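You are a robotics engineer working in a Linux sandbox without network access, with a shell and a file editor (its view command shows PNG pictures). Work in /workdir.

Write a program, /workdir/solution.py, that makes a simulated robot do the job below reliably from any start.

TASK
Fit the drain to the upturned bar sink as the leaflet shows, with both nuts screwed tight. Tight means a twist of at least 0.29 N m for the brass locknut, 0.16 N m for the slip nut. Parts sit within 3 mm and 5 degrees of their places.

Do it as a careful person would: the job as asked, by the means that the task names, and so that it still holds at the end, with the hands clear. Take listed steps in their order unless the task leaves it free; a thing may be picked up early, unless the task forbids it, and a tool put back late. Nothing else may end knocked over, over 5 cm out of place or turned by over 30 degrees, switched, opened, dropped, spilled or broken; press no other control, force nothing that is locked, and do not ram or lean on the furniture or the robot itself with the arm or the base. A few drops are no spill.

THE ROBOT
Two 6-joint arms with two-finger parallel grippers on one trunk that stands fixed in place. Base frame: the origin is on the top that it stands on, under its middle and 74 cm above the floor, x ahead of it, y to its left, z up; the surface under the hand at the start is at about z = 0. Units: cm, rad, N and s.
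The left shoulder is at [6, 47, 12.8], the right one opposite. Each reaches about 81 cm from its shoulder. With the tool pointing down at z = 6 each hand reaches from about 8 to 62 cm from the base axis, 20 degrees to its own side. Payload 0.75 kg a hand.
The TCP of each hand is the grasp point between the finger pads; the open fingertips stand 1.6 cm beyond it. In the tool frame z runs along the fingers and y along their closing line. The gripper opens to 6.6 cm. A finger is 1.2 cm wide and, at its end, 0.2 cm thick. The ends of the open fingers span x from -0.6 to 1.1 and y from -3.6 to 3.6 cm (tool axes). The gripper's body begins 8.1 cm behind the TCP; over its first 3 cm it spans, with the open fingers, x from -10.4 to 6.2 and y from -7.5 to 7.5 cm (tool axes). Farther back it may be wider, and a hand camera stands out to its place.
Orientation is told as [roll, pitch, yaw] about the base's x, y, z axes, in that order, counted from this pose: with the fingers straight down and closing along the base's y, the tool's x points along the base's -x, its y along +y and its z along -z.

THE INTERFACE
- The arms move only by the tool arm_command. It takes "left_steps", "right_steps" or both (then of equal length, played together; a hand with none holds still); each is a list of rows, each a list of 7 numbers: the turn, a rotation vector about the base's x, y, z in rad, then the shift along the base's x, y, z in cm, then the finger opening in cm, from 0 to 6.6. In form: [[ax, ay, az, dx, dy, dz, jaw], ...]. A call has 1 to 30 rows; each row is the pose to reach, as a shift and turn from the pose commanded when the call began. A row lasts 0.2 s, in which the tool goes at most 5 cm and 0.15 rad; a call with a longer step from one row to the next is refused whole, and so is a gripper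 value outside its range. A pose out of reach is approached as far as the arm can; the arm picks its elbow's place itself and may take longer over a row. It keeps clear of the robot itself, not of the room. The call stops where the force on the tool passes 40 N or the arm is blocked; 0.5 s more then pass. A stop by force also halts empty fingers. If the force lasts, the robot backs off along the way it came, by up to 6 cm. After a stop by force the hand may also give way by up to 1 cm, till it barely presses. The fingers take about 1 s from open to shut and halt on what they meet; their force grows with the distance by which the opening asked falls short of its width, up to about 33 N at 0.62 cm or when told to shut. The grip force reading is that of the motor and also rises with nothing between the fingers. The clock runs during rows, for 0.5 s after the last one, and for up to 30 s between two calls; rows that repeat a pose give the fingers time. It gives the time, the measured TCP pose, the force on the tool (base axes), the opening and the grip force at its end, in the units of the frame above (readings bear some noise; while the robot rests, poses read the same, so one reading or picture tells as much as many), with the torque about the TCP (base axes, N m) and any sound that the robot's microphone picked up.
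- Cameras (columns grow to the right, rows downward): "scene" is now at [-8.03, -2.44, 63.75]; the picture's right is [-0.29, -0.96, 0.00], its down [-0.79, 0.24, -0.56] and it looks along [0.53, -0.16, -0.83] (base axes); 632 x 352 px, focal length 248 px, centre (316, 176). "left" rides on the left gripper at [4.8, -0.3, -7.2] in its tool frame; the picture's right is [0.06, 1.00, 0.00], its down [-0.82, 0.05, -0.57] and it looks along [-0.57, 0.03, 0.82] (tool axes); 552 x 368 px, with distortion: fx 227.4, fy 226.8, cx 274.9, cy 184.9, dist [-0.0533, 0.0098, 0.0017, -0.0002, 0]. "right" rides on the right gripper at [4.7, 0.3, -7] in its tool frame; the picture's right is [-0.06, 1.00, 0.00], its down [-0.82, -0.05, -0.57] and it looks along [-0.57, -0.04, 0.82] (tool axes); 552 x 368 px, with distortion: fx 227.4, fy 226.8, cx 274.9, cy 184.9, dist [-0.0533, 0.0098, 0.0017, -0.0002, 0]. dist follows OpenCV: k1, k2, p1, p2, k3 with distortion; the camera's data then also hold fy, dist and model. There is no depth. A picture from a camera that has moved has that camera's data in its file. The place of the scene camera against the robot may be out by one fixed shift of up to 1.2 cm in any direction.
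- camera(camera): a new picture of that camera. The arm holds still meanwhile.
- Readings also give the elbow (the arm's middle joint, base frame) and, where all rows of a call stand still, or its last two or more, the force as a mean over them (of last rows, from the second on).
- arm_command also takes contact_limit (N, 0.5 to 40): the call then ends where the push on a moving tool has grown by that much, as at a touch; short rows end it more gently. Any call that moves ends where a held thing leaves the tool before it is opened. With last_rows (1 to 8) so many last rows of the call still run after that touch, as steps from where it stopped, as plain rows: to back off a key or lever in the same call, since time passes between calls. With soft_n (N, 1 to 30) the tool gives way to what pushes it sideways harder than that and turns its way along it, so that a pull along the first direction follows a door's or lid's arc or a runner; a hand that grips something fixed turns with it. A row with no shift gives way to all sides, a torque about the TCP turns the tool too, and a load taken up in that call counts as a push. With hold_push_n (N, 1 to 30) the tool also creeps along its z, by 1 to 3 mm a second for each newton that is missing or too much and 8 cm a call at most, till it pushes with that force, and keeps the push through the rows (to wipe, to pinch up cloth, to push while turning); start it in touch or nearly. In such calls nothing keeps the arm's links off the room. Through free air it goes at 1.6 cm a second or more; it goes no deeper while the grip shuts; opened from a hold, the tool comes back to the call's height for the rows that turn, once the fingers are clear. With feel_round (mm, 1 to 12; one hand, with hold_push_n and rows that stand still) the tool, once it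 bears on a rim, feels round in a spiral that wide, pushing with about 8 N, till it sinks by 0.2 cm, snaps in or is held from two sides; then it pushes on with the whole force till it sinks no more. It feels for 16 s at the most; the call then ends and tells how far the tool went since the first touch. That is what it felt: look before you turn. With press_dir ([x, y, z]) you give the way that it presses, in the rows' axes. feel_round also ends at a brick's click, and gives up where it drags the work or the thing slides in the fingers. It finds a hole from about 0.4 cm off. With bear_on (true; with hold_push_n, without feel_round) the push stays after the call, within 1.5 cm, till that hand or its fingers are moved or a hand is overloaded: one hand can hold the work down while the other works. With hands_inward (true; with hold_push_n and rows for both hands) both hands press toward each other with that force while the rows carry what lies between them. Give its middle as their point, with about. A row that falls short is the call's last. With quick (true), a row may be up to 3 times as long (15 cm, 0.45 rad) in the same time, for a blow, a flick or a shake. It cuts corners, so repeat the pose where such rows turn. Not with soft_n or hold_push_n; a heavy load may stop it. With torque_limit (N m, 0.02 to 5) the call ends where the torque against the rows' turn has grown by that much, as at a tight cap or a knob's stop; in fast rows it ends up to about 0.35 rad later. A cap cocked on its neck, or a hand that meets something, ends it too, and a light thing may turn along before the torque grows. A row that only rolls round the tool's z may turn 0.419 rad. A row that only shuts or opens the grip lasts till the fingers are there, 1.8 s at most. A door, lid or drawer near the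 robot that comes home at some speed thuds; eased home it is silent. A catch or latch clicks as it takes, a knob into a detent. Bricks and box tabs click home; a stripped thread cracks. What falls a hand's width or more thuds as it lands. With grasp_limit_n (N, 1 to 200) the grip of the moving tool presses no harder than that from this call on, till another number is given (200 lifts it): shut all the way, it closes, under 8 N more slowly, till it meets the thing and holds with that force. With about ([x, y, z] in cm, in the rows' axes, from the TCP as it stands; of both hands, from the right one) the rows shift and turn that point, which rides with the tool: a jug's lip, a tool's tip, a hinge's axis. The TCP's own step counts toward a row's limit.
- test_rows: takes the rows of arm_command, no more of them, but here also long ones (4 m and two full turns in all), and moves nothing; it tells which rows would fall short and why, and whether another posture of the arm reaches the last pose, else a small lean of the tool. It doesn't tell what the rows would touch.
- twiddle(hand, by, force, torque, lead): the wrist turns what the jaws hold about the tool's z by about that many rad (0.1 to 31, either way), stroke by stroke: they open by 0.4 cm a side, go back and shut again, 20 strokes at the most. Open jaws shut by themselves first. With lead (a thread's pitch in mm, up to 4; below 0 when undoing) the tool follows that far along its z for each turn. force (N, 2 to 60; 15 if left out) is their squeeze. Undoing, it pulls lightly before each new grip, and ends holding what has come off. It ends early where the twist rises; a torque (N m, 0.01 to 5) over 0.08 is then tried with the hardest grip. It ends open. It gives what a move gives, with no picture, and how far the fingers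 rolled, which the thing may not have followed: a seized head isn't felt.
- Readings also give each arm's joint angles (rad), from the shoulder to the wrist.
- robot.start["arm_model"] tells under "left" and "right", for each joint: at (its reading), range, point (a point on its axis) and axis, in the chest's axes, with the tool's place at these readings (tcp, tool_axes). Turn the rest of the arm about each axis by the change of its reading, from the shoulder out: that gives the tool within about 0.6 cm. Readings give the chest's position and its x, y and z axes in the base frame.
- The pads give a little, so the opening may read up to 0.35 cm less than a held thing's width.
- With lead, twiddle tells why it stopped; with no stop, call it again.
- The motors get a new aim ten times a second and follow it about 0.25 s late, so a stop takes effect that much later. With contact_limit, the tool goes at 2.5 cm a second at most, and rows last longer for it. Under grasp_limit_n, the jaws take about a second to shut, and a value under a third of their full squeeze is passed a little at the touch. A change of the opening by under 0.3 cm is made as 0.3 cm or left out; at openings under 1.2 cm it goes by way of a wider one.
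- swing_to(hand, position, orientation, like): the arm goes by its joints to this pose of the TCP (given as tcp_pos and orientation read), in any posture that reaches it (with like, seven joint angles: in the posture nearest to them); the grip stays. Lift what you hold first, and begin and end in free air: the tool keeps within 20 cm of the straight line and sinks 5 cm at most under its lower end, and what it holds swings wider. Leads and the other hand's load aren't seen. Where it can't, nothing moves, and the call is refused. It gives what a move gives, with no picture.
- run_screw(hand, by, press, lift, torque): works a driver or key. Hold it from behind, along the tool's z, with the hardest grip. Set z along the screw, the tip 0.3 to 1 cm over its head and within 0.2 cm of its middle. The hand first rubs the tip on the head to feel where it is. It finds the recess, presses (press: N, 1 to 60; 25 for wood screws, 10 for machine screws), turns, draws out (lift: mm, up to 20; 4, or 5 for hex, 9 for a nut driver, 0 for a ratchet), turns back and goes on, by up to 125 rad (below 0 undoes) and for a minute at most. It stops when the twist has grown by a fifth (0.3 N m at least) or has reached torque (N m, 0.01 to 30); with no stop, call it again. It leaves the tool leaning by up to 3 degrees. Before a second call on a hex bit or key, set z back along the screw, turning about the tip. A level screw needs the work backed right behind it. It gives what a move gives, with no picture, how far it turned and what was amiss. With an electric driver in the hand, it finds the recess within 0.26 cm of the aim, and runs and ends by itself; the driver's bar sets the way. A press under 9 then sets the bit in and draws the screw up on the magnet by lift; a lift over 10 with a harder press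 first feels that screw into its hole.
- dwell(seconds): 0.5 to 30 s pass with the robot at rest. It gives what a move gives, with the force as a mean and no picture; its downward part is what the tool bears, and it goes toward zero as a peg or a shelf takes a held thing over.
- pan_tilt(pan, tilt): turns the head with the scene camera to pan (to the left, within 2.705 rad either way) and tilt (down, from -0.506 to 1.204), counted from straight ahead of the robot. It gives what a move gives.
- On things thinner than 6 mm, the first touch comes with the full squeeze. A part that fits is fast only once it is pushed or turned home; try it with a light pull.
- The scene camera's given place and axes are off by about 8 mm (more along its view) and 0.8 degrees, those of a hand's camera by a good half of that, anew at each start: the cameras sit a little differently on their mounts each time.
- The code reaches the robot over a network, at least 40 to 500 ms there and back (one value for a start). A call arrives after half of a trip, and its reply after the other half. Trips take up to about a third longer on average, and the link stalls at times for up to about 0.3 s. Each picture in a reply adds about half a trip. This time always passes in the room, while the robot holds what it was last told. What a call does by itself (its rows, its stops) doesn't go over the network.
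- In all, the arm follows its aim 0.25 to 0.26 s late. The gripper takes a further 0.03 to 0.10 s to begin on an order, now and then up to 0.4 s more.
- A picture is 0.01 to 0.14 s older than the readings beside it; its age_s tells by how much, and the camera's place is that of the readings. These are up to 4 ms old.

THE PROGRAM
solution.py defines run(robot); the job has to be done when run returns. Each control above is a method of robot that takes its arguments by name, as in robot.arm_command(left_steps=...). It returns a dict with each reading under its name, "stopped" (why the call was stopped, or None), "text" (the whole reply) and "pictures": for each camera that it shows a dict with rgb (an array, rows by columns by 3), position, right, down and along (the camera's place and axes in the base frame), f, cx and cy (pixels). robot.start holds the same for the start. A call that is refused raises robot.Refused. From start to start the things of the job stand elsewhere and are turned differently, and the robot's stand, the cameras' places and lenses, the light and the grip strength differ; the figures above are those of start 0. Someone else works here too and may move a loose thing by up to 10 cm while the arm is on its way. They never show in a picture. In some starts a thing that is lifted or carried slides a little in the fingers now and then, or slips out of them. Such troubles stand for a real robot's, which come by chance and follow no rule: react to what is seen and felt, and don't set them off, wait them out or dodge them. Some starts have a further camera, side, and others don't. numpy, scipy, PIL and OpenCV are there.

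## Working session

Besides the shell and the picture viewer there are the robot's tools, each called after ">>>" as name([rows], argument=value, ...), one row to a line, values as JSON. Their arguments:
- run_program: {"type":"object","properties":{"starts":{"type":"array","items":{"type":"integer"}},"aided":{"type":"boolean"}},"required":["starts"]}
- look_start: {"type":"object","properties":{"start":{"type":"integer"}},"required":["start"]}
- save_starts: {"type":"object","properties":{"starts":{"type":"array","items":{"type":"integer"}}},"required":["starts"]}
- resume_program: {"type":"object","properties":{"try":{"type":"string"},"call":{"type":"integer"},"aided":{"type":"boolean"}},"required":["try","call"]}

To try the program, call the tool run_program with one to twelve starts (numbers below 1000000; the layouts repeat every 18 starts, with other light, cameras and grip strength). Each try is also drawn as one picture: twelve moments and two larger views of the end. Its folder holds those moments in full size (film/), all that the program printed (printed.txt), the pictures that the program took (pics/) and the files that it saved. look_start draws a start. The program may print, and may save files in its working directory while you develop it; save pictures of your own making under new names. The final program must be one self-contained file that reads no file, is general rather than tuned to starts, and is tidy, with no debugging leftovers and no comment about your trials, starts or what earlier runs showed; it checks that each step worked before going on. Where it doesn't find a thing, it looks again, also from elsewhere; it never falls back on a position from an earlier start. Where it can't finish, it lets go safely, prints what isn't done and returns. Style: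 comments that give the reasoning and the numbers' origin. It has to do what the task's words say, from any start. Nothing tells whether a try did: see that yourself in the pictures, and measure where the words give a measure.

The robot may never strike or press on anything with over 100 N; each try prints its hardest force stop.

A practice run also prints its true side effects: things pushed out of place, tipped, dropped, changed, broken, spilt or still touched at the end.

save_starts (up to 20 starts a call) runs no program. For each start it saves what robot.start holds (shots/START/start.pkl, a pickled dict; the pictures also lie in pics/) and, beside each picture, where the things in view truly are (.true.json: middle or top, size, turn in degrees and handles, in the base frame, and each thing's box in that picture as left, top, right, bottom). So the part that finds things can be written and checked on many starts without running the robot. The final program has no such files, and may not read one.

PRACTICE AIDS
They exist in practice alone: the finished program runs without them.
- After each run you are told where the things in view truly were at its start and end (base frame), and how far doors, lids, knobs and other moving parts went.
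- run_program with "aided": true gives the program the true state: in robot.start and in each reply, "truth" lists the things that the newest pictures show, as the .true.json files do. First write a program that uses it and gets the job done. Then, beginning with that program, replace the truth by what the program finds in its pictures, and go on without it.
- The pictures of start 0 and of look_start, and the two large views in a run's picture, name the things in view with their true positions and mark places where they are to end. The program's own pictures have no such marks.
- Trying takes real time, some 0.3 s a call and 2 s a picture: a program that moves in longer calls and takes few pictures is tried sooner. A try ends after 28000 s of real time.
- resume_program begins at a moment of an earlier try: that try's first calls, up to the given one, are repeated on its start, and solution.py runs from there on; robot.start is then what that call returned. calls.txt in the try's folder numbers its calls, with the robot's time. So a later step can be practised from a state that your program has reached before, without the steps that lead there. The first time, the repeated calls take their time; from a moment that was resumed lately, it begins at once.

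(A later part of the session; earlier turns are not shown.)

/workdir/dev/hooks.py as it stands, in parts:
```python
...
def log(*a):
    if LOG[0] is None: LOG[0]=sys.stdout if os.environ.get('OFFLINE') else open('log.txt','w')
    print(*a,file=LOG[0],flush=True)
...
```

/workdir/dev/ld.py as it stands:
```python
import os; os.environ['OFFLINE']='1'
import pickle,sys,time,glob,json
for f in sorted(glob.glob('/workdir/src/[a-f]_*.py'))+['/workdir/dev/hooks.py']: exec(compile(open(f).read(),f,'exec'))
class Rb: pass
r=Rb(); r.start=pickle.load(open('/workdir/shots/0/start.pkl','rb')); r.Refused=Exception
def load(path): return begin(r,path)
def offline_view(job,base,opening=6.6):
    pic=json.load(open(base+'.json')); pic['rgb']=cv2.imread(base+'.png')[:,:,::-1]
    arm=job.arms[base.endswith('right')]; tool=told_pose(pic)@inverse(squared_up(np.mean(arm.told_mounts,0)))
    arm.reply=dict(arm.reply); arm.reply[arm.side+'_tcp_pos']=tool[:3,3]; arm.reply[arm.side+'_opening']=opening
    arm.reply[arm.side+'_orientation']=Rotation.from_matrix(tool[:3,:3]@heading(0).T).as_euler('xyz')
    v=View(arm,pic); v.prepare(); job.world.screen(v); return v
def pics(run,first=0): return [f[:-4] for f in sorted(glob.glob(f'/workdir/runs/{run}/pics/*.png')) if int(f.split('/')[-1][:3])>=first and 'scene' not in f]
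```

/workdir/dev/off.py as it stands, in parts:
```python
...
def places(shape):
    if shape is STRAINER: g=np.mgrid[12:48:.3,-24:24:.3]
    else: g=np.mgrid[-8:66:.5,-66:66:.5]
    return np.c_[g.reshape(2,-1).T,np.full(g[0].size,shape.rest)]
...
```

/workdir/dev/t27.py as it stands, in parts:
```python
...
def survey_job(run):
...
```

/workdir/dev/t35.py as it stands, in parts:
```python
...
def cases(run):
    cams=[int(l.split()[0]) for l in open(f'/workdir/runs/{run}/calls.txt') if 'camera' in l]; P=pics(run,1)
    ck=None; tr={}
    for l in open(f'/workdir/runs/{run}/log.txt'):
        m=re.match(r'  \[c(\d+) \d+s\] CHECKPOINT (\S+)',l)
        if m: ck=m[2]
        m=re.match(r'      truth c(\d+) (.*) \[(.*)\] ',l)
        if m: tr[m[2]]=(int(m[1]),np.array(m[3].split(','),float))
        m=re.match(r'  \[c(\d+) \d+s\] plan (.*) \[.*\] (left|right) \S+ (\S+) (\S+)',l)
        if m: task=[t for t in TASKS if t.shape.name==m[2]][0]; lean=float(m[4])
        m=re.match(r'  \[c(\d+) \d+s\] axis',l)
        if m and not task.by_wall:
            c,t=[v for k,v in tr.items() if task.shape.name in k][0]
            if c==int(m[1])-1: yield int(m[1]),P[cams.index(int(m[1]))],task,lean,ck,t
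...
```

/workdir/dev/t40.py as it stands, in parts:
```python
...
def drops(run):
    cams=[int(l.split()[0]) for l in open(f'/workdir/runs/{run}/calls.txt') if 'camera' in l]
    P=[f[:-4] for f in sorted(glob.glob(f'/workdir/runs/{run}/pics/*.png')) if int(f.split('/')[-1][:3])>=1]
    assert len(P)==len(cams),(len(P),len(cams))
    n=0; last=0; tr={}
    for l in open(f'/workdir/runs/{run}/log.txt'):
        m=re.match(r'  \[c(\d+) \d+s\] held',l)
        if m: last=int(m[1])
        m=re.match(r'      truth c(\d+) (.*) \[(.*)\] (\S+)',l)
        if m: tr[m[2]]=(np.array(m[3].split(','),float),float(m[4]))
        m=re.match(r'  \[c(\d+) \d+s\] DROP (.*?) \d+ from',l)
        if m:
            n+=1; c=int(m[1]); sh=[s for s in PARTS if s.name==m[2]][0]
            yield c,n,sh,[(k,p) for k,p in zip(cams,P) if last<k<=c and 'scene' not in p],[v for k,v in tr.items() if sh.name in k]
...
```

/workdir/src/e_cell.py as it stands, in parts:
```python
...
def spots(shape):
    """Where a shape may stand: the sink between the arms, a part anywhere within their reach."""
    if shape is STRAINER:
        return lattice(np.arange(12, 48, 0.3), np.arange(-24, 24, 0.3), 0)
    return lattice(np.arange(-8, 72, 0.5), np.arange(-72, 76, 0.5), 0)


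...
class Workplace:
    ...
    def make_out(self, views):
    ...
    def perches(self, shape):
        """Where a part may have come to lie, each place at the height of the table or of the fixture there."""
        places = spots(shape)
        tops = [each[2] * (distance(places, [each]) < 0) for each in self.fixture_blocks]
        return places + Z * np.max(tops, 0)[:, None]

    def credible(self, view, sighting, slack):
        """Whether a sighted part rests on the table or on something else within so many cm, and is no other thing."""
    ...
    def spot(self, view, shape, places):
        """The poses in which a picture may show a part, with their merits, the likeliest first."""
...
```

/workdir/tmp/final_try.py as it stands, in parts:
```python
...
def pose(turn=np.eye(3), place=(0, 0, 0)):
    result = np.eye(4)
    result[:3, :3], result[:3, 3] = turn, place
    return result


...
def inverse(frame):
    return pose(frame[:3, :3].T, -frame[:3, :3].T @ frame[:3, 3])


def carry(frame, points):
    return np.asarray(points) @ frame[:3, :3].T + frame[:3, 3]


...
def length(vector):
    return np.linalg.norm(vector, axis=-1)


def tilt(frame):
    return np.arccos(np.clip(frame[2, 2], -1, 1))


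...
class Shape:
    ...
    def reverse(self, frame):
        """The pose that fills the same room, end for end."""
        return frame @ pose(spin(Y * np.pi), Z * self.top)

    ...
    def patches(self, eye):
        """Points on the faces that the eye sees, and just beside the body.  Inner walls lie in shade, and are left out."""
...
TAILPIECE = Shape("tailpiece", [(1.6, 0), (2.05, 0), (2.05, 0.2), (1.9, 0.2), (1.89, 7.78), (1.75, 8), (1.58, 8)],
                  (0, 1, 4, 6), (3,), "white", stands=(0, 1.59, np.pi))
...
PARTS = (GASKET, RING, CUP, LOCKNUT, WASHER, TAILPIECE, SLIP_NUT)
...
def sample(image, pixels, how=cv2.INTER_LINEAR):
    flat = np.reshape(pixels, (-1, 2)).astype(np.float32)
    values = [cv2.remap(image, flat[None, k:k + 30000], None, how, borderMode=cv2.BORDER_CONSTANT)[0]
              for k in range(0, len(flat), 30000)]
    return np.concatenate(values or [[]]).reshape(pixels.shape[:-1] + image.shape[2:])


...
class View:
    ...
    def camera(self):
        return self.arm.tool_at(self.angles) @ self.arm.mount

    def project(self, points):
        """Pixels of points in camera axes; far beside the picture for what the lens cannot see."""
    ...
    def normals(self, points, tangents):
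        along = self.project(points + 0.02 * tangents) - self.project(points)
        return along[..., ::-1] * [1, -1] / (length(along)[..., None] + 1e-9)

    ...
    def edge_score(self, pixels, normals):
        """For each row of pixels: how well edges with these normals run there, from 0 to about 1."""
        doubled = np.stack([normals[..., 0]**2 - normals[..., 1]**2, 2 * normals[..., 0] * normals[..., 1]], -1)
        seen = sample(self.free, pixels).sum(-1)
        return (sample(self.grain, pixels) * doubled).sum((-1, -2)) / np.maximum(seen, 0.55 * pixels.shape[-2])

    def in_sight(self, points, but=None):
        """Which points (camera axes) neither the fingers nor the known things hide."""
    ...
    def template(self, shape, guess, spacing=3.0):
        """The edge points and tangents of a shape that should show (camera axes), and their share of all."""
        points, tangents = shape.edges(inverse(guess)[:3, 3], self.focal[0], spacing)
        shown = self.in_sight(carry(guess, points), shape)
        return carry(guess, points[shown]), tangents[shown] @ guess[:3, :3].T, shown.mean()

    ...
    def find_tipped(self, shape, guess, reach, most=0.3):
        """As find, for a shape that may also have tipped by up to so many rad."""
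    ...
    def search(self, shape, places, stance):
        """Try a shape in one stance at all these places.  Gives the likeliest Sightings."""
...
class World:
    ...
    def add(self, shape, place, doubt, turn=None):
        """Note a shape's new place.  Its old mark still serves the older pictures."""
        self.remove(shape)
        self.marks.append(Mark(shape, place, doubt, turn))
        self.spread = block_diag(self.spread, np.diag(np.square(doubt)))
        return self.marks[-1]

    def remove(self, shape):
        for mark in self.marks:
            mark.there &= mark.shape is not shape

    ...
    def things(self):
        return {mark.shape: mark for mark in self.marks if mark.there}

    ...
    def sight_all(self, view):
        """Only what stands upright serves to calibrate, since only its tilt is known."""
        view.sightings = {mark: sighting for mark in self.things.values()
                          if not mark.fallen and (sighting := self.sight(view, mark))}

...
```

View /workdir/tmp/m.png

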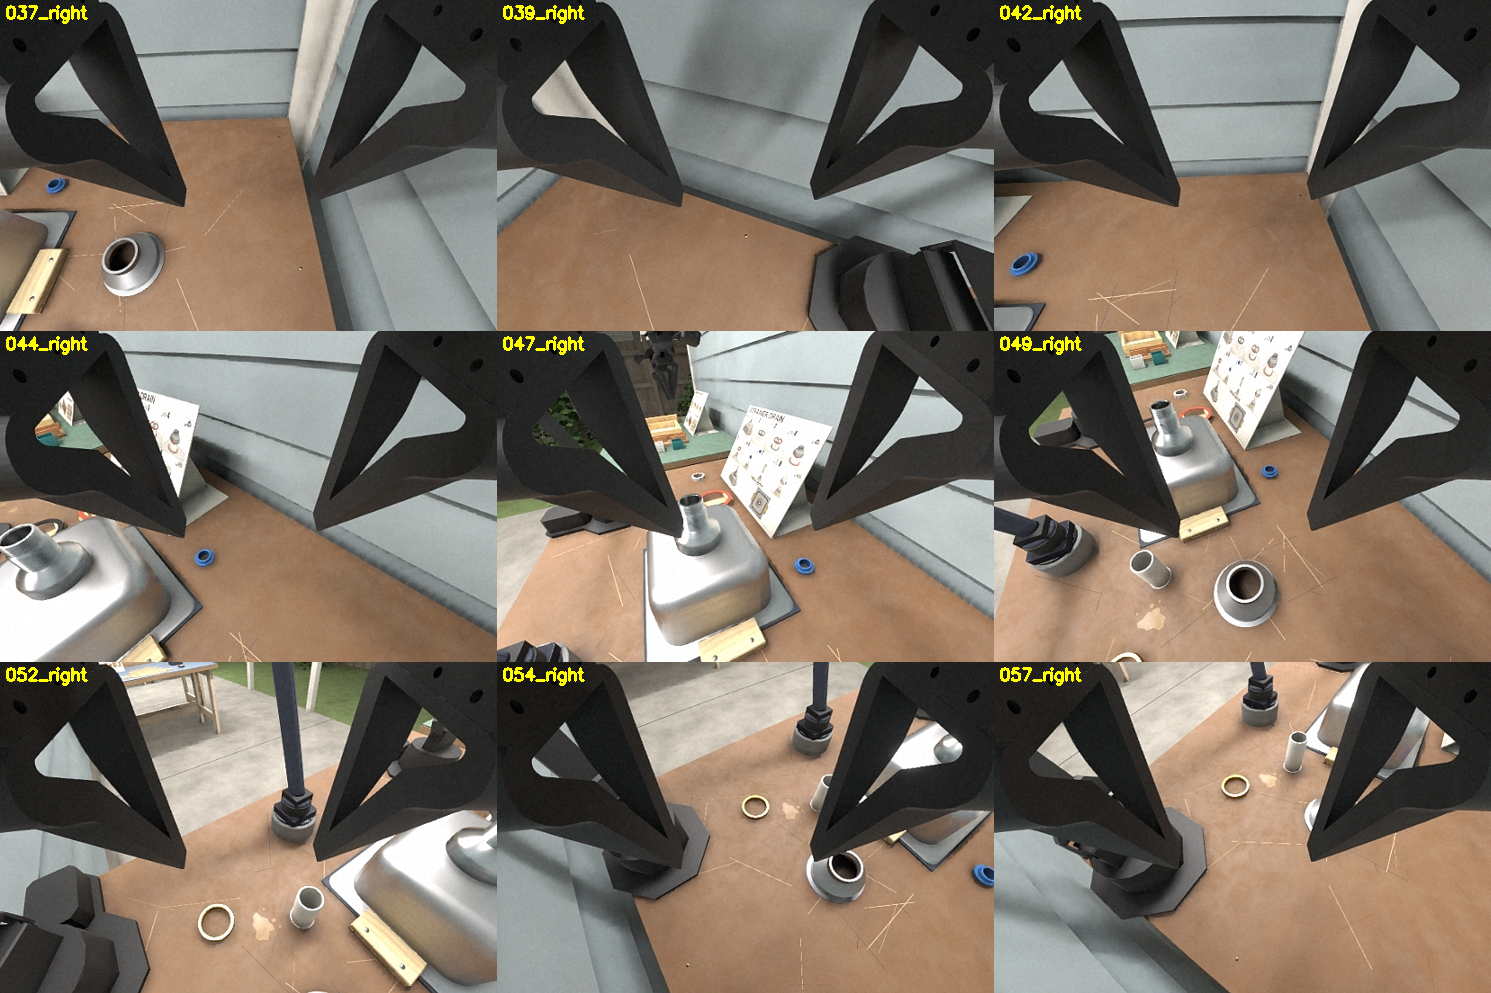

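```bash
cd /workdir && cat dev/t27.py dev/t29.py
```

```text
# offline survey on recorded pictures
exec(open('/workdir/dev/ld.py').read())
N={'rubber gasket':GASKET,'friction ring':RING,'pressure cup':CUP,'brass locknut':LOCKNUT,'sealing washer':WASHER,'flanged tailpiece':TAILPIECE,'slip nut':SLIP_NUT}
def layout(s):
    T={}
    for f in glob.glob(f'/workdir/shots/{s%18}/pics/*.true.json'):
        for t in json.load(open(f))['things']:
            if t['name'] in N: T[N[t['name']]]=np.r_[t['centre'][:2],N[t['name']].rest]
    return T
def survey_job(run):
    s=int(run.split('start')[1])
    if os.path.exists(f'runs/{run}/ck_0.pkl'):
        job=load(run+'/ck_0.pkl'); old={sh:m.place for sh,m in job.world.things.items()}
        for a in job.arms: a.error[:18]=0; a.error[18:]=job.world.start[a][18:]; a.table_tone=(0.25,0.25,4.6)
        job.world.marks=[]; job.world.views=[]; job.fixtures=[]; job.world.adjust()
        views=[offline_view(job,b) for b in pics(run,1)[:20]]
    else:
        r.start=pickle.load(open(f'/workdir/shots/{s}/start.pkl','rb')); job=load(None); old={}
        views=[offline_view(job,b) for b in pics(run,1)[:20]]
        job.world.seat_camera(views[:10]); job.world.seat_camera(views[10:])
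    job.world.views=views
    old.update(layout(s))
    return job,views,old
if __name__=='__main__':
  for run in sys.argv[1:]:
    job,views,truth=survey_job(run); t0=time.time(); print(run)
    for sh in PARTS:
        found=[(v,s,(v.camera@s.frame)[:3,3]) for v in views for s in v.search(sh,spots(sh),pose(place=Z*sh.rest))]
        def score(p): return sum({v:s.merit**2 for v,s,at in sorted(found,key=lambda e:e[1].merit) if length((at-p)[:2])<5 and s.merit>0.07}.values())
        if sh not in truth: truth[sh]=max((at for _,_,at in found),key=score)
        others=sorted([(round(score(at),2),at.round(0).tolist(),round(float(s.merit),2)) for _,s,at in found if length((at-truth[sh])[:2])>8],reverse=True)[:1]
        print('   %-14s true %.2f'%(sh.name,score(truth[sh])),[(float(a),b,c) for a,b,c in others],[round(float(s.merit),2) for _,s,at in found if length((at-truth[sh])[:2])<5 and s.merit>0.07])
    print('   %.0f s'%(time.time()-t0))
__name__='m'
exec(open('/workdir/dev/t27.py').read())
for run in sys.argv[1:]:
    job,views,truth=survey_job(run); ev={}
    def note(*a):
        if a[0]=='gather': ev[a[1]]=a[2]
    def vac(shape,place,f=job.vacant):
        return f(shape,place)
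    job.make_out(views); T=job.world.things
    print(run,' '.join('%s %.2f/%d/%.1f'%(sh.name[-4:],ev.get(sh.name,0),sum(T[sh] in v.sightings for v in views),length(T[sh].place-truth.get(sh,T[sh].place))) if sh in T else sh.name+' MISSING' for sh in (STRAINER,)+PARTS),[round(f[2],2) for f in job.fixtures],flush=True)
```

```bash
cd /workdir && cat > dev/t42.py <<'EOF'
__name__='m'
exec(open('/workdir/dev/t27.py').read())
job,views,truth=survey_job(sys.argv[1]); sh=TAILPIECE
print(truth[sh])
ims=[]
for k,v in enumerate(views):
    f=v.search(sh,spots(sh),pose(place=Z*sh.rest))
    print(k,v.arm.table_tone,[(round(float(s.merit),2),round(float(s.quality),2),(v.camera@s.frame)[:3,3].round(1).tolist()) for s in f])
    if k in (15,16,18,19): ims.append(np.hstack([v.image[::-1,::-1,::-1],np.dstack([v.colours['white'],v.colours['steel'],1-v.colours['table']])[::-1,::-1]*255]))
cv2.imwrite('tmp/m.png',np.vstack(ims))
job.make_out(views); print(job.world.things.keys().__len__())
EOF
python3 dev/t42.py 024_start115
```

```text
[ 16.9 -12.4   0. ]
0 [0.231 0.208 4.735] [(0.01, 0.26, [27.2, 15.7, -2.5]), (0.04, 0.36, [64.2, 23.0, -2.2]), (0.06, 0.51, [36.2, 27.4, 1.4])]
1 [0.231 0.208 4.735] [(0.13, 0.55, [45.4, 34.6, 2.2]), (0.06, 0.5, [37.6, 59.8, 2.0]), (0.08, 0.45, [49.2, 34.2, 1.9])]
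2 [0.231 0.208 4.735] [(0.05, 0.45, [45.7, 22.2, 2.7]), (0.07, 0.51, [39.2, 62.9, 0.5]), (0.08, 0.55, [47.3, 28.4, -2.1])]
3 [0.231 0.208 4.735] [(0.08, 0.41, [49.3, 18.0, 2.3]), (0.1, 0.74, [30.4, -12.2, -2.7]), (0.01, 0.2, [36.6, 5.9, 2.5])]
4 [0.231 0.208 4.735] [(0.09, 0.43, [51.3, 16.3, 2.0]), (0.35, 0.8, [19.3, -9.3, -3.2]), (0.02, 0.33, [27.4, -38.1, 1.6])]
5 [0.231 0.208 4.735] [(0.02, 0.35, [68.6, -5.6, 2.2]), (0.02, 0.19, [53.6, 37.9, -2.8]), (0.06, 0.36, [39.4, 24.5, -1.6])]
6 [0.231 0.208 4.735] [(0.08, 0.38, [22.6, 19.1, 3.7]), (0.0, 0.14, [17.6, 22.9, 1.7]), (0.01, 0.26, [-8.5, 19.9, -0.0])]
7 [0.231 0.208 4.735] [(0.06, 0.46, [47.1, 19.4, -2.2]), (0.05, 0.39, [18.5, 27.9, 2.7]), (0.05, 0.46, [36.9, 15.3, -2.9])]
8 [0.231 0.208 4.735] [(0.07, 0.47, [15.3, 26.5, -2.3]), (0.11, 0.63, [21.9, -3.3, -3.0]), (0.02, 0.25, [47.2, 41.3, 0.6])]
9 [0.231 0.208 4.735] [(0.12, 0.72, [47.9, 26.4, 1.1]), (0.08, 0.46, [44.5, 21.2, 3.9]), (0.06, 0.38, [49.0, 30.9, -1.5])]
10 [0.224 0.221 4.967] [(0.12, 0.61, [29.3, -22.0, -0.3]), (0.05, 0.54, [58.8, -60.0, 2.6]), (0.03, 0.36, [22.4, -59.4, 2.9])]
11 [0.224 0.221 4.967] [(0.09, 0.57, [2.7, -58.3, 0.4]), (0.03, 0.34, [4.0, -59.2, -2.1]), (0.01, 0.31, [56.9, -72.1, 0.3])]
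12 [0.224 0.221 4.967] [(0.02, 0.32, [37.5, -66.3, 0.7]), (0.01, 0.24, [38.3, -60.5, -1.1]), (0.04, 0.48, [41.7, -2.7, 0.5])]
13 [0.224 0.221 4.967] [(0.04, 0.4, [62.3, 29.7, 0.8]), (0.05, 0.37, [61.7, 28.7, 1.6]), (0.07, 0.58, [40.6, 0.4, -2.5])]
14 [0.224 0.221 4.967] [(0.06, 0.41, [49.7, 19.2, 0.7]), (0.03, 0.33, [19.3, 1.6, 0.6]), (0.04, 0.44, [49.0, 17.7, 0.5])]
15 [0.224 0.221 4.967] [(0.1, 0.64, [27.6, 31.7, -1.5]), (0.48, 0.98, [18.4, -10.8, -0.6]), (0.15, 0.61, [27.5, 30.4, -0.7])]
16 [0.224 0.221 4.967] [(0.12, 0.56, [18.1, -0.2, -1.7]), (0.09, 0.55, [27.6, 23.8, 2.6]), (0.03, 0.32, [21.2, 12.9, -1.1])]
17 [0.224 0.221 4.967] [(0.07, 0.46, [5.9, -57.9, 0.5]), (0.05, 0.35, [6.2, -56.9, 2.8]), (0.01, 0.41, [-4.9, -35.8, 1.8])]
18 [0.224 0.221 4.967] [(0.06, 0.36, [1.7, -55.1, 3.0]), (0.09, 0.53, [19.8, 18.5, -1.4]), (0.05, 0.55, [17.5, -62.3, -2.2])]
19 [0.224 0.221 4.967] [(0.1, 0.63, [29.6, -21.8, -0.8]), (0.04, 0.63, [30.3, 9.5, 1.8]), (0.0, 0.6, [31.7, 14.0, -1.6])]
  [c77 27s] gather friction ring 2.809 [38.029 40.115  1.6  ]
  [c77 27s] gather sealing washer 2.427 [49.583  4.676  0.   ]
  [c77 27s] gather rubber gasket 1.903 [22.941 41.335  1.6  ]
  [c77 27s] gather pressure cup 1.763 [ 32.462 -20.297   0.   ]
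  [c77 27s] gather strainer 0.772 [28.398 12.939 19.96 ]
  [c77 27s] gather slip nut 0.719 [38.681 61.57   0.   ]
  [c77 27s] gather locknut 0.417 [ 11.214 -23.646   0.   ]
  [c77 27s] gather tailpiece 0.283 [ 18.845 -10.052   0.   ]
8[ WARN:0@4.109] global loadsave.cpp:1063 imwrite_ Unsupported depth image for selected encoder is fallbacked to CV_8U.
```

View /workdir/tmp/m.png

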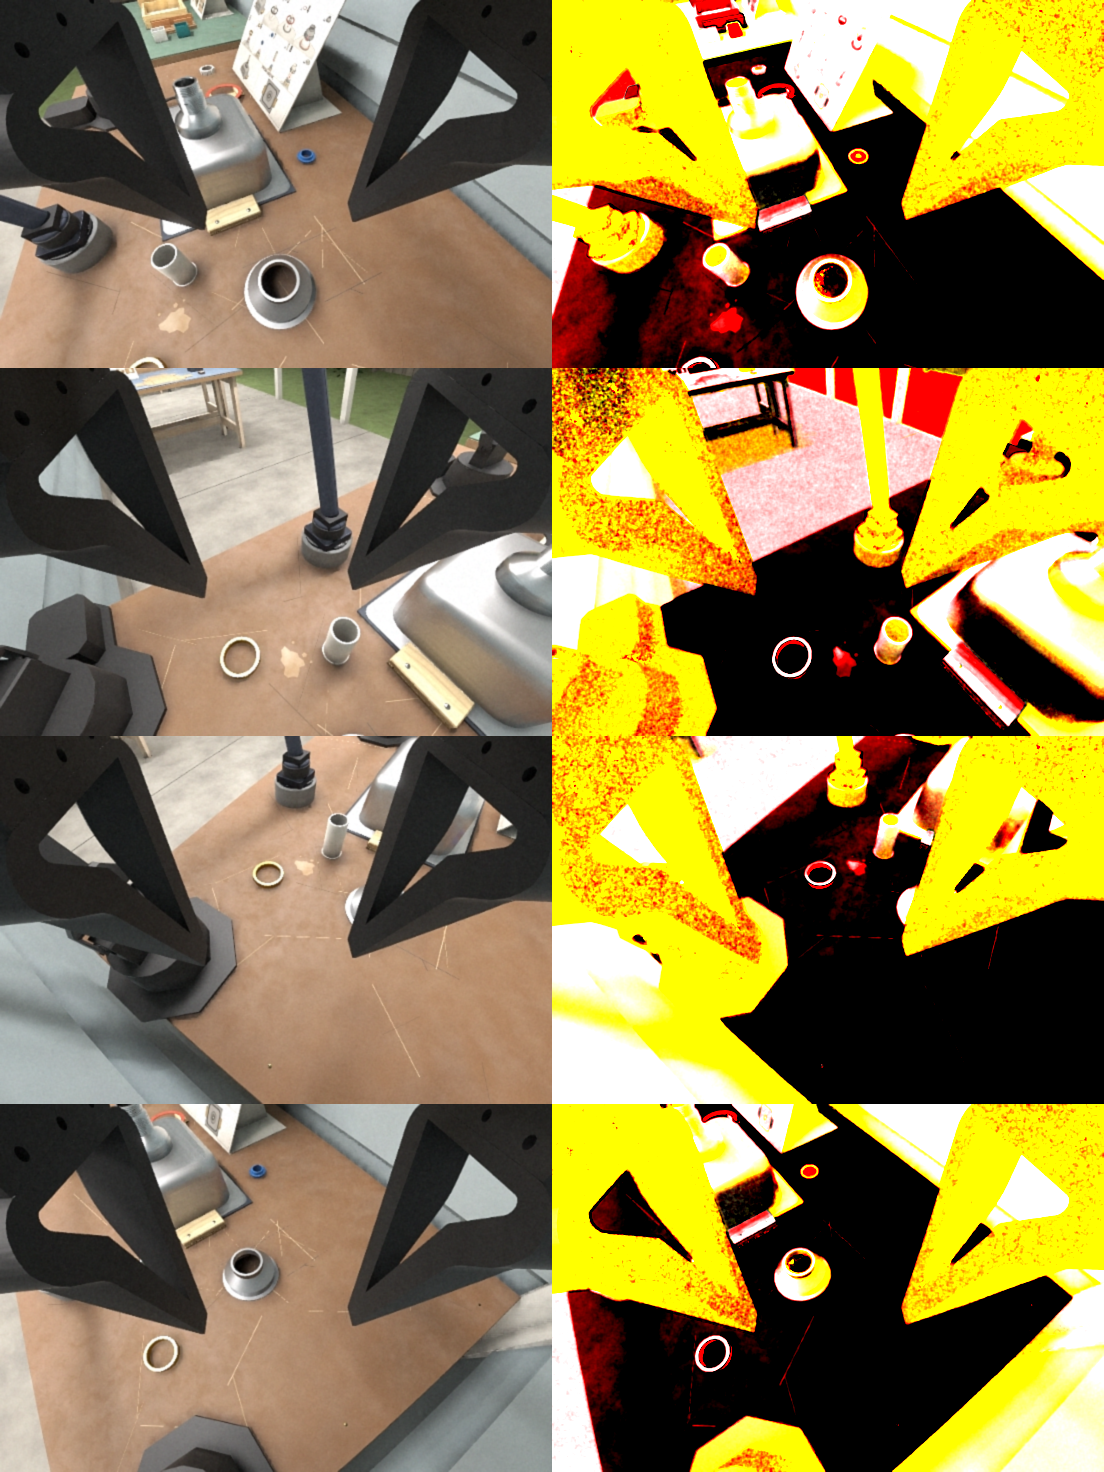

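```bash
cd /workdir && cat > dev/t43.py <<'EOF'
import re,glob,numpy as np,pickle
from numpy import array
rows=[]
for f in sorted(glob.glob('/workdir/runs/02[34]_*/log.txt')):
    L=open(f).read().split('\n'); tr={}
    def truth_at(i,name):
        best=None
        for j,l in enumerate(L):
            m=re.match(r'      truth c(\d+) (.*) \[(.*)\] (\S+)',l)
            if m and name in m[2] and (j<=i or best is None): best=(np.array(m[3].split(','),float),float(m[4]))
        return best
    for i,l in enumerate(L):
        m=re.match(r'  \[c(\d+) \d+s\] spot (.*?) (\[.*)',l)
        if m: name=m[2]; sp=eval(m[3])
        m=re.match(r'  \[c(\d+) \d+s\] identify (.*)',l)
        if m:
            c=[e for e in eval(m[2]) if e and e[3]]; t=truth_at(i,name)
            b=max(c,key=lambda e:e[0]) if c else None
            rows.append((name,f.split('/')[-2],int(m[1]),sp[0][0] if sp else 0,b,t,sp))
pickle.dump(rows,open('/workdir/tmp/ident.pkl','wb'))
for name in sorted({r[0] for r in rows}):
    T=[];F=[];M=[]
    for r in rows:
        if r[0]!=name: continue
        b,t=r[4],r[5]
        if b is None:
            if t is not None and r[6] and np.linalg.norm(r[6][0][1]-t[0])<2.5: M.append((r[1][-3:],r[2],r[3],t[1]))
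        elif t is not None and np.linalg.norm(b[2]-t[0])<2: T.append((r[3],b[0],round(b[1],1)))
        else: F.append((r[3],b[0],round(b[1],1),r[1][-3:],r[2]))
    print(name,'\n  true',sorted(T),'\n  false',sorted(F),'\n  missed',M)
EOF
python3 dev/t43.py
```

```text
friction ring 
  true [(0.34, 0.86, 0.2), (0.38, 0.92, 0.2), (0.62, 0.94, 0.1), (0.64, 0.97, 0.0), (0.73, 0.98, 0.0), (0.78, 0.93, 0.1), (0.85, 0.93, 0.0), (0.86, 0.97, 0.0), (0.87, 0.99, 0.0), (0.9, 0.99, 0.0)] 
  false [(0.37, 0.98, 0.0, '114', 85), (0.47, 1.0, 0.0, '124', 558), (0.52, 1.0, 0.0, '124', 545)] 
  missed []
locknut 
  true [(0.16, 0.74, 0.4), (0.22, 0.86, 1.3), (0.39, 0.77, 0.0), (0.4, 0.77, 0.0), (0.4, 0.81, 0.0), (0.41, 0.75, 0.0), (0.41, 0.77, 0.0), (0.42, 0.78, 0.0), (0.43, 0.8, 0.0), (0.45, 0.75, 0.0), (0.46, 0.79, 0.0), (0.46, 0.82, 0.0), (0.46, 0.84, 0.0), (0.47, 0.79, 0.0), (0.47, 0.84, 0.0), (0.48, 0.79, 0.0), (0.49, 0.8, 0.0), (0.5, 0.88, 0.0), (0.55, 0.86, 0.0), (0.56, 0.78, 0.0), (0.58, 0.93, 0.0), (0.59, 0.86, 0.0), (0.6, 0.85, 0.0), (0.62, 0.86, 0.0), (0.63, 0.86, 0.0)] 
  false [(0.05, 0.68, 1.9, '125', 421), (0.07, 0.75, 1.7, '125', 407), (0.08, 0.7, 1.9, '125', 462), (0.15, 0.88, 1.7, '125', 468), (0.23, 0.82, 1.5, '125', 442), (0.34, 0.84, 1.6, '125', 511), (0.46, 0.76, 2.1, '119', 113), (0.53, 0.88, 0.0, '115', 219)] 
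  missed []
pressure cup 
  true [(0.1, 0.9, 0.2), (0.13, 0.87, 0.2), (0.14, 0.93, 2.1), (0.16, 0.97, 2.1), (0.17, 0.93, 0.2), (0.25, 0.96, 2.1), (0.3, 0.9, 3.1), (0.38, 0.98, 2.1), (0.49, 0.91, 3.1), (0.49, 0.91, 3.1), (0.57, 0.94, 0.1), (0.6, 0.9, 0.0), (0.6, 0.97, 3.1), (0.61, 0.9, 0.0), (0.61, 0.96, 0.0), (0.62, 0.92, 0.0), (0.62, 0.96, 0.0), (0.63, 0.91, 0.0), (0.63, 0.94, 0.0), (0.64, 0.92, 0.0), (0.65, 0.95, 0.0), (0.66, 0.9, 0.0), (0.66, 0.93, 0.0), (0.66, 0.95, 0.0), (0.67, 0.93, 0.0), (0.67, 0.96, 0.0), (0.67, 0.97, 0.0), (0.68, 0.94, 0.0), (0.68, 0.95, 0.0), (0.68, 0.96, 0.0), (0.68, 0.97, 0.0), (0.7, 0.95, 0.0), (0.77, 0.94, 0.0)] 
  false [] 
  missed []
rubber gasket 
  true [(0.18, 0.95, 0.2), (0.24, 0.97, 0.2), (0.31, 0.95, 0.2), (0.39, 0.95, 0.1), (0.39, 0.98, 0.0), (0.41, 0.91, 0.1), (0.59, 0.95, 0.2), (0.64, 0.97, 0.1), (0.74, 0.91, 0.0), (0.74, 0.97, 0.0), (0.86, 1.0, 0.0), (0.9, 0.99, 0.0), (0.94, 1.0, 0.0)] 
  false [] 
  missed []
sealing washer 
  true [(0.29, 0.85, 0.0), (0.54, 0.84, 0.0), (0.57, 0.88, 0.0), (0.6, 0.89, 0.0), (0.63, 0.88, 0.0), (0.65, 0.9, 0.0), (0.7, 0.91, 0.0), (0.7, 0.92, 0.0), (0.72, 0.89, 0.0), (0.73, 0.89, 0.0), (0.73, 0.94, 0.0), (0.73, 0.94, 0.0), (0.81, 0.92, 0.0)] 
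  false [(0.08, 0.85, 1.3, '114', 231), (0.17, 0.92, 0.3, '114', 196), (0.17, 0.96, 0.0, '121', 291)] 
  missed []
slip nut 
  true [(0.13, 0.71, 0.3), (0.15, 0.65, 3.0), (0.15, 0.95, 0.5), (0.41, 0.91, 0.0), (0.45, 0.67, 3.1), (0.45, 0.69, 3.1), (0.56, 0.79, 3.1), (0.59, 0.95, 0.0), (0.63, 0.9, 0.0), (0.63, 0.92, 0.0), (0.63, 0.94, 0.0), (0.66, 0.92, 0.0), (0.66, 0.92, 0.1), (0.69, 0.91, 0.0), (0.7, 0.94, 0.0), (0.7, 0.94, 0.1), (0.72, 0.88, 0.0), (0.72, 0.94, 0.0), (0.77, 0.89, 0.0), (0.78, 0.95, 0.0), (0.78, 0.97, 0.0), (0.79, 0.95, 0.0), (0.81, 0.93, 0.0), (0.81, 0.96, 0.0)] 
  false [(0.02, 0.66, 1.5, '118', 304), (0.05, 0.74, 1.8, '118', 330), (0.05, 0.85, 2.0, '124', 646), (0.07, 0.69, 1.8, '118', 312), (0.07, 0.83, 2.1, '116', 357), (0.09, 1.0, 1.8, '124', 677), (0.15, 0.81, 1.8, '118', 348), (0.26, 0.71, 1.6, '124', 637)] 
  missed []
tailpiece 
  true [(0.17, 0.81, 0.0), (0.23, 0.94, 1.6), (0.24, 0.87, 1.5), (0.26, 0.96, 1.6), (0.29, 0.89, 1.5), (0.34, 0.98, 1.6), (0.42, 1.0, 1.6), (0.44, 0.98, 1.6), (0.46, 0.76, 0.0), (0.48, 0.97, 1.6), (0.6, 1.0, 1.6), (0.67, 0.85, 0.0), (0.68, 0.83, 0.0), (0.68, 0.89, 0.0), (0.8, 0.93, 0.0), (0.81, 0.9, 0.0), (0.81, 0.9, 0.0), (0.82, 0.95, 0.0), (0.84, 0.94, 0.0), (0.84, 1.0, 1.6), (0.86, 0.99, 1.6)] 
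  false [(0.01, 0.62, 1.4, '115', 116), (0.02, 0.63, 2.9, '115', 77), (0.06, 0.62, 1.4, '124', 83), (0.1, 0.64, 1.6, '115', 105), (0.11, 0.65, 1.6, '124', 88), (0.14, 0.64, 1.4, '115', 95), (0.14, 0.72, 2.2, '115', 99), (0.15, 0.65, 1.3, '120', 356)] 
  missed []
```

```bash
cd /workdir && cat > dev/t44.py <<'EOF'
# features of all identify candidates
exec(open('/workdir/dev/ld.py').read())
import re
def debug_view(*a): pass
def note(*a): pass
def picmap(run):
    cams=[int(l.split()[0]) for l in open(f'/workdir/runs/{run}/calls.txt') if 'camera' in l]
    P=[f[:-4] for f in sorted(glob.glob(f'/workdir/runs/{run}/pics/*.png')) if int(f.split('/')[-1][:3])>=1]
    assert len(P)==len(cams); return dict(zip(cams,P))
def ck_after(run,c):
    cks=[(int(m[1]),m[2]) for m in re.finditer(r'\[c(\d+) \d+s\] CHECKPOINT (\S+)',open(f'/workdir/runs/{run}/log.txt').read())]
    return f'{run}/ck_%s.pkl'%([t for k,t in cks if k>=c] or [cks[-1][1]])[0]
def case(row):
    name,run,c,_,b,t,sp=row; sh=[s for s in PARTS if s.name==name][0]
    job=load(ck_after(run,c)); job.load=None; job.world.remove(sh); v=offline_view(job,picmap(run)[c]); job.world.sight_all(v); job.world.views.append(v)
    return job,v,sh
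if __name__=='__main__':
  rows=pickle.load(open('tmp/ident.pkl','rb')); out=[]
  for row in rows[int(sys.argv[1])::2]:
    name,run,c,_,b,t,sp=row
    if not sp or (b is not None and t is not None and b[1]<0.03 and row[3]>0.62 and name!='locknut' and c%3): continue
    job,v,sh=case(row); point=sp[0][1]; places=job.perches(sh)
    seeds=[f for _,f in job.spot(v,sh,places[length((places-point)[:,:2])<4])[:3]]
    seeds+=[sh.reverse(s) for s in seeds[:2] if sh.two_ended]
    for s in seeds:
        g=v.find_tipped(sh,inverse(v.camera)@s,1.0,0.7)
        if not g: continue
        f=v.camera@g.frame; P,T,share=v.template(sh,g.frame)
        es=v.edge_score(v.project(P),v.normals(P,T))
        cols=[]
        for pts in sh.patches(inverse(g.frame)[:3,3]):
            pts=carry(g.frame,pts); pts=pts[v.in_sight(pts,sh)]
            cols+=[float(sample(v.colours[k],v.project(pts)).mean()) if len(pts) else 0 for k in (sh.colour,'table')]
        out.append(dict(name=name,run=run,c=c,q=float(g.quality),share=float(share),es=float(es),cols=cols,tilt=tilt(f),mid=carry(f,Z*sh.top/2),low=carry(f,sh.hull)[:,2].min(),cred=bool(job.credible(v,g,0.6)),t=t,n=len(P),frame=g.frame))
    pickle.dump(out,open('tmp/feat%s.pkl'%sys.argv[1],'wb'))
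EOF
python3 - <<'EOF'
import pickle; print(len(pickle.load(open('/workdir/tmp/ident.pkl','rb'))))
EOF
(timeout 575 python3 dev/t44.py 0 > tmp/o1.txt 2>&1 &); timeout 575 python3 dev/t44.py 1 > tmp/o2.txt 2>&1; cat tmp/o1.txt tmp/o2.txt
```

```text
245
```

```bash
cd /workdir; pgrep -f t44; cat > dev/t45.py <<'EOF'
import pickle,numpy as np
D=pickle.load(open('tmp/feat0.pkl','rb'))+pickle.load(open('tmp/feat1.pkl','rb'))
print(len(D),sorted({d['run'][-3:] for d in D}))
def ok(d):
    t=d['t']
    if t is None: return False
    a=np.degrees(d['tilt']); b=t[1]
    if d['name'] not in ('tailpiece','slip nut','pressure cup'): a=min(a,180-a); b=min(b,180-b)
    return np.linalg.norm(d['mid']-t[0])<1.8 and abs(a-b)<12
for name in sorted({d['name'] for d in D}):
    print(name)
    for good in (True,False):
        S=[d for d in D if d['name']==name and ok(d)==good and d['cred']]
        seen=set(); L=[]
        for d in sorted(S,key=lambda d:-d['q']*d['es']):
            if (d['run'],d['c']) in seen: continue
            seen.add((d['run'],d['c'])); L.append(d)
        for d in (L[::-1][:7] if good else L[:9]):
            near=d['t'] is not None and np.linalg.norm(d['mid']-d['t'][0])<3
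            print('   ','T' if good else 'F',d['run'][-3:],d['c'],'q%.2f es%.2f sh%.2f'%(d['q'],d['es'],d['share']),'col',np.round(d['cols'],2),'tilt %.2f low %.1f'%(d['tilt'],d['low']),'n',d['n'],'near' if near and not good else '')
EOF
python3 dev/t45.py
```

```text
263 ['108', '112', '114', '115', '116', '117', '118', '119', '120', '121', '122', '123', '124']
friction ring
    T 117 228 q0.86 es0.86 sh1.00 col [1.   0.   0.   0.64] tilt 0.21 low 0.0 n 203 
    T 121 181 q0.93 es0.89 sh1.00 col [1.   0.   0.   0.72] tilt 0.08 low -0.0 n 204 
    T 115 178 q0.94 es0.91 sh0.88 col [1.   0.   0.   0.58] tilt 0.12 low 0.9 n 182 
    T 120 247 q0.97 es0.88 sh1.00 col [1.   0.   0.   0.74] tilt 0.04 low 1.6 n 201 
    T 116 249 q0.99 es0.91 sh1.00 col [1.   0.   0.   0.84] tilt 0.00 low 1.6 n 201 
    F 114 85 q0.98 es0.86 sh0.98 col [0.   0.   0.   0.86] tilt 0.00 low 1.7 n 197 
locknut
    T 108 180 q0.76 es0.72 sh1.00 col [0.89 0.01 0.04 0.89] tilt 0.00 low -0.0 n 226 
    T 121 353 q0.77 es0.72 sh1.00 col [0.92 0.   0.04 0.91] tilt 0.00 low -0.0 n 230 
    T 119 113 q0.73 es0.78 sh1.00 col [0.94 0.   0.05 0.87] tilt 0.01 low -0.0 n 222 
    T 108 268 q0.80 es0.71 sh1.00 col [0.88 0.01 0.06 0.91] tilt 0.01 low -0.1 n 245 
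    T 117 427 q0.78 es0.73 sh1.00 col [0.89 0.01 0.03 0.91] tilt 0.01 low -0.0 n 228 
    T 122 461 q0.73 es0.79 sh1.00 col [1.   0.   0.09 0.84] tilt 0.45 low -0.2 n 161 
    T 108 196 q0.79 es0.74 sh1.00 col [0.96 0.   0.04 0.89] tilt 0.01 low -0.0 n 217 
    F 115 219 q0.90 es0.89 sh1.00 col [0.74 0.   0.   1.  ] tilt 0.01 low -0.1 n 218 
    F 119 113 q0.66 es0.57 sh0.93 col [0.66 0.   0.7  0.  ] tilt 2.22 low -0.5 n 126 
pressure cup
    T 117 337 q0.86 es0.75 sh1.00 col [0.86 0.09 0.16 0.75] tilt 0.20 low -0.1 n 285 
    T 114 645 q0.93 es0.71 sh0.93 col [0.47 0.33 0.56 0.37] tilt 2.12 low -0.1 n 224 
    T 124 163 q0.92 es0.78 sh1.00 col [1.   0.   0.56 0.43] tilt 3.14 low 0.0 n 178 
    T 121 117 q0.89 es0.82 sh1.00 col [0.98 0.   0.06 0.89] tilt 0.01 low -0.1 n 289 
    T 121 448 q0.90 es0.81 sh1.00 col [0.97 0.   0.13 0.87] tilt 0.01 low -0.1 n 286 
    T 120 403 q0.90 es0.82 sh1.00 col [0.74 0.06 0.22 0.75] tilt 0.19 low -0.0 n 252 
    T 124 224 q0.96 es0.79 sh1.00 col [0.91 0.   0.5  0.5 ] tilt 2.12 low 0.1 n 166 
    F 114 566 q0.76 es0.64 sh1.00 col [1.   0.   0.17 0.78] tilt 2.15 low -0.6 n 180 near
    F 124 192 q0.71 es0.61 sh1.00 col [1.   0.   0.35 0.65] tilt 2.81 low -0.0 n 185 near
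rubber gasket
    T 116 317 q0.95 es0.76 sh1.00 col [0.99 0.02 0.02 0.61] tilt 0.25 low 0.7 n 200 
    T 117 190 q0.91 es0.81 sh1.00 col [0.87 0.19 0.   0.82] tilt 0.15 low -0.0 n 204 
    T 122 171 q0.97 es0.78 sh1.00 col [0.96 0.13 0.06 0.7 ] tilt 0.23 low -0.0 n 202 
    T 121 256 q0.95 es0.81 sh1.00 col [0.91 0.19 0.01 0.79] tilt 0.16 low -0.0 n 189 
    T 114 374 q0.90 es0.90 sh0.80 col [0.92 0.09 0.03 0.95] tilt 0.04 low -0.1 n 156 
    T 118 124 q0.95 es0.85 sh1.00 col [0.91 0.16 0.01 0.91] tilt 0.17 low -0.1 n 191 
    T 115 138 q0.95 es0.86 sh1.00 col [0.92 0.21 0.   0.83] tilt 0.15 low -0.0 n 206 
sealing washer
    T 121 311 q0.85 es0.82 sh1.00 col [0.48 0.   0.   0.47] tilt 0.01 low -0.0 n 100 
    T 115 343 q0.87 es0.82 sh1.00 col [0.95 0.   0.   0.49] tilt 0.01 low 0.0 n 85 
    T 116 175 q0.84 es0.88 sh1.00 col [0.9  0.   0.02 0.7 ] tilt 0.02 low -0.1 n 152 
    T 114 247 q0.88 es0.89 sh1.00 col [0.99 0.   0.   0.73] tilt 0.01 low -0.1 n 137 
    T 123 120 q0.91 es0.87 sh1.00 col [1.   0.   0.06 0.56] tilt 0.01 low -0.1 n 149 
    F 114 231 q0.88 es0.70 sh1.00 col [0.  0.7 0.  1. ] tilt 1.22 low -0.2 n 58 
slip nut
    T 123 368 q0.68 es0.82 sh1.00 col [0.94 0.01 0.05 0.81] tilt 3.14 low 0.0 n 201 
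    T 123 422 q0.69 es0.81 sh1.00 col [0.91 0.   0.08 0.8 ] tilt 3.14 low -0.0 n 214 
    T 117 478 q0.79 es0.85 sh1.00 col [0.97 0.   0.05 0.73] tilt 3.14 low 0.1 n 189 
    T 121 156 q0.92 es0.81 sh1.00 col [0.83 0.03 0.   0.99] tilt 0.01 low -0.1 n 135 
    T 119 85 q0.94 es0.83 sh1.00 col [1.   0.   0.   0.85] tilt 0.45 low 0.1 n 185 
    T 120 372 q0.90 es0.87 sh1.00 col [0.99 0.   0.   0.99] tilt 0.00 low 0.0 n 156 
    T 119 345 q0.94 es0.88 sh1.00 col [0.99 0.   0.   1.  ] tilt 0.01 low 0.0 n 167 
    F 118 298 q0.71 es0.77 sh1.00 col [0.85 0.13 0.49 0.4 ] tilt 0.28 low -0.6 n 102 near
    F 116 357 q0.89 es0.53 sh0.43 col [0.92 0.   0.   0.99] tilt 2.13 low 2.8 n 45 
    F 123 422 q0.67 es0.66 sh1.00 col [0.82 0.16 0.   1.  ] tilt 0.12 low -0.1 n 189 near
    F 118 330 q0.68 es0.63 sh1.00 col [0.68 0.07 1.   0.  ] tilt 1.38 low 0.3 n 99 
    F 118 288 q0.65 es0.63 sh1.00 col [1.   0.   0.48 0.46] tilt 3.03 low 1.2 n 187 near
    F 118 312 q0.64 es0.56 sh0.84 col [0.86 0.   0.79 0.01] tilt 1.98 low -0.3 n 82 
tailpiece
    T 123 333 q0.78 es0.73 sh1.00 col [0.93 0.   0.82 0.  ] tilt 0.02 low 11.1 n 98 
    T 121 391 q0.75 es0.82 sh1.00 col [0.59 0.01 0.   0.95] tilt 0.00 low 0.0 n 89 
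    T 124 112 q0.89 es0.75 sh1.00 col [0.64 0.04 0.24 0.22] tilt 1.54 low -0.2 n 129 
    T 119 380 q0.87 es0.78 sh1.00 col [0.86 0.01 0.   0.98] tilt 1.63 low 0.1 n 138 
    T 118 519 q0.85 es0.87 sh1.00 col [0.99 0.   0.04 0.95] tilt 0.00 low 0.1 n 103 
    T 119 165 q0.92 es0.89 sh1.00 col [0.53 0.14 0.19 0.57] tilt 1.59 low 0.2 n 119 
    T 116 418 q0.95 es0.89 sh1.00 col [0.58 0.11 0.21 0.57] tilt 1.55 low -0.0 n 120 
    F 115 99 q0.77 es0.72 sh0.33 col [0.82 0.   0.17 0.71] tilt 2.13 low 0.2 n 30 
    F 120 84 q0.67 es0.81 sh1.00 col [0.95 0.   0.14 0.6 ] tilt 3.10 low -0.2 n 127 near
    F 123 333 q0.74 es0.72 sh0.69 col [0.96 0.   0.56 0.  ] tilt 2.92 low 9.8 n 82 near
    F 115 81 q0.80 es0.65 sh0.59 col [0.46 0.   0.68 0.  ] tilt 1.55 low 12.1 n 63 
    F 118 519 q0.62 es0.80 sh1.00 col [0.97 0.   0.06 0.66] tilt 3.13 low -0.4 n 140 near
    F 124 88 q0.72 es0.64 sh0.60 col [1. 0. 1. 0.] tilt 1.48 low 10.3 n 54 
    F 115 95 q0.76 es0.57 sh0.73 col [0.68 0.12 0.74 0.  ] tilt 1.67 low 10.4 n 90 
    F 115 105 q0.65 es0.60 sh0.68 col [0.35 0.   0.46 0.11] tilt 1.58 low 11.8 n 63 
    F 120 356 q0.63 es0.54 sh0.60 col [0.78 0.1  0.31 0.65] tilt 2.04 low 12.5 n 53 
```

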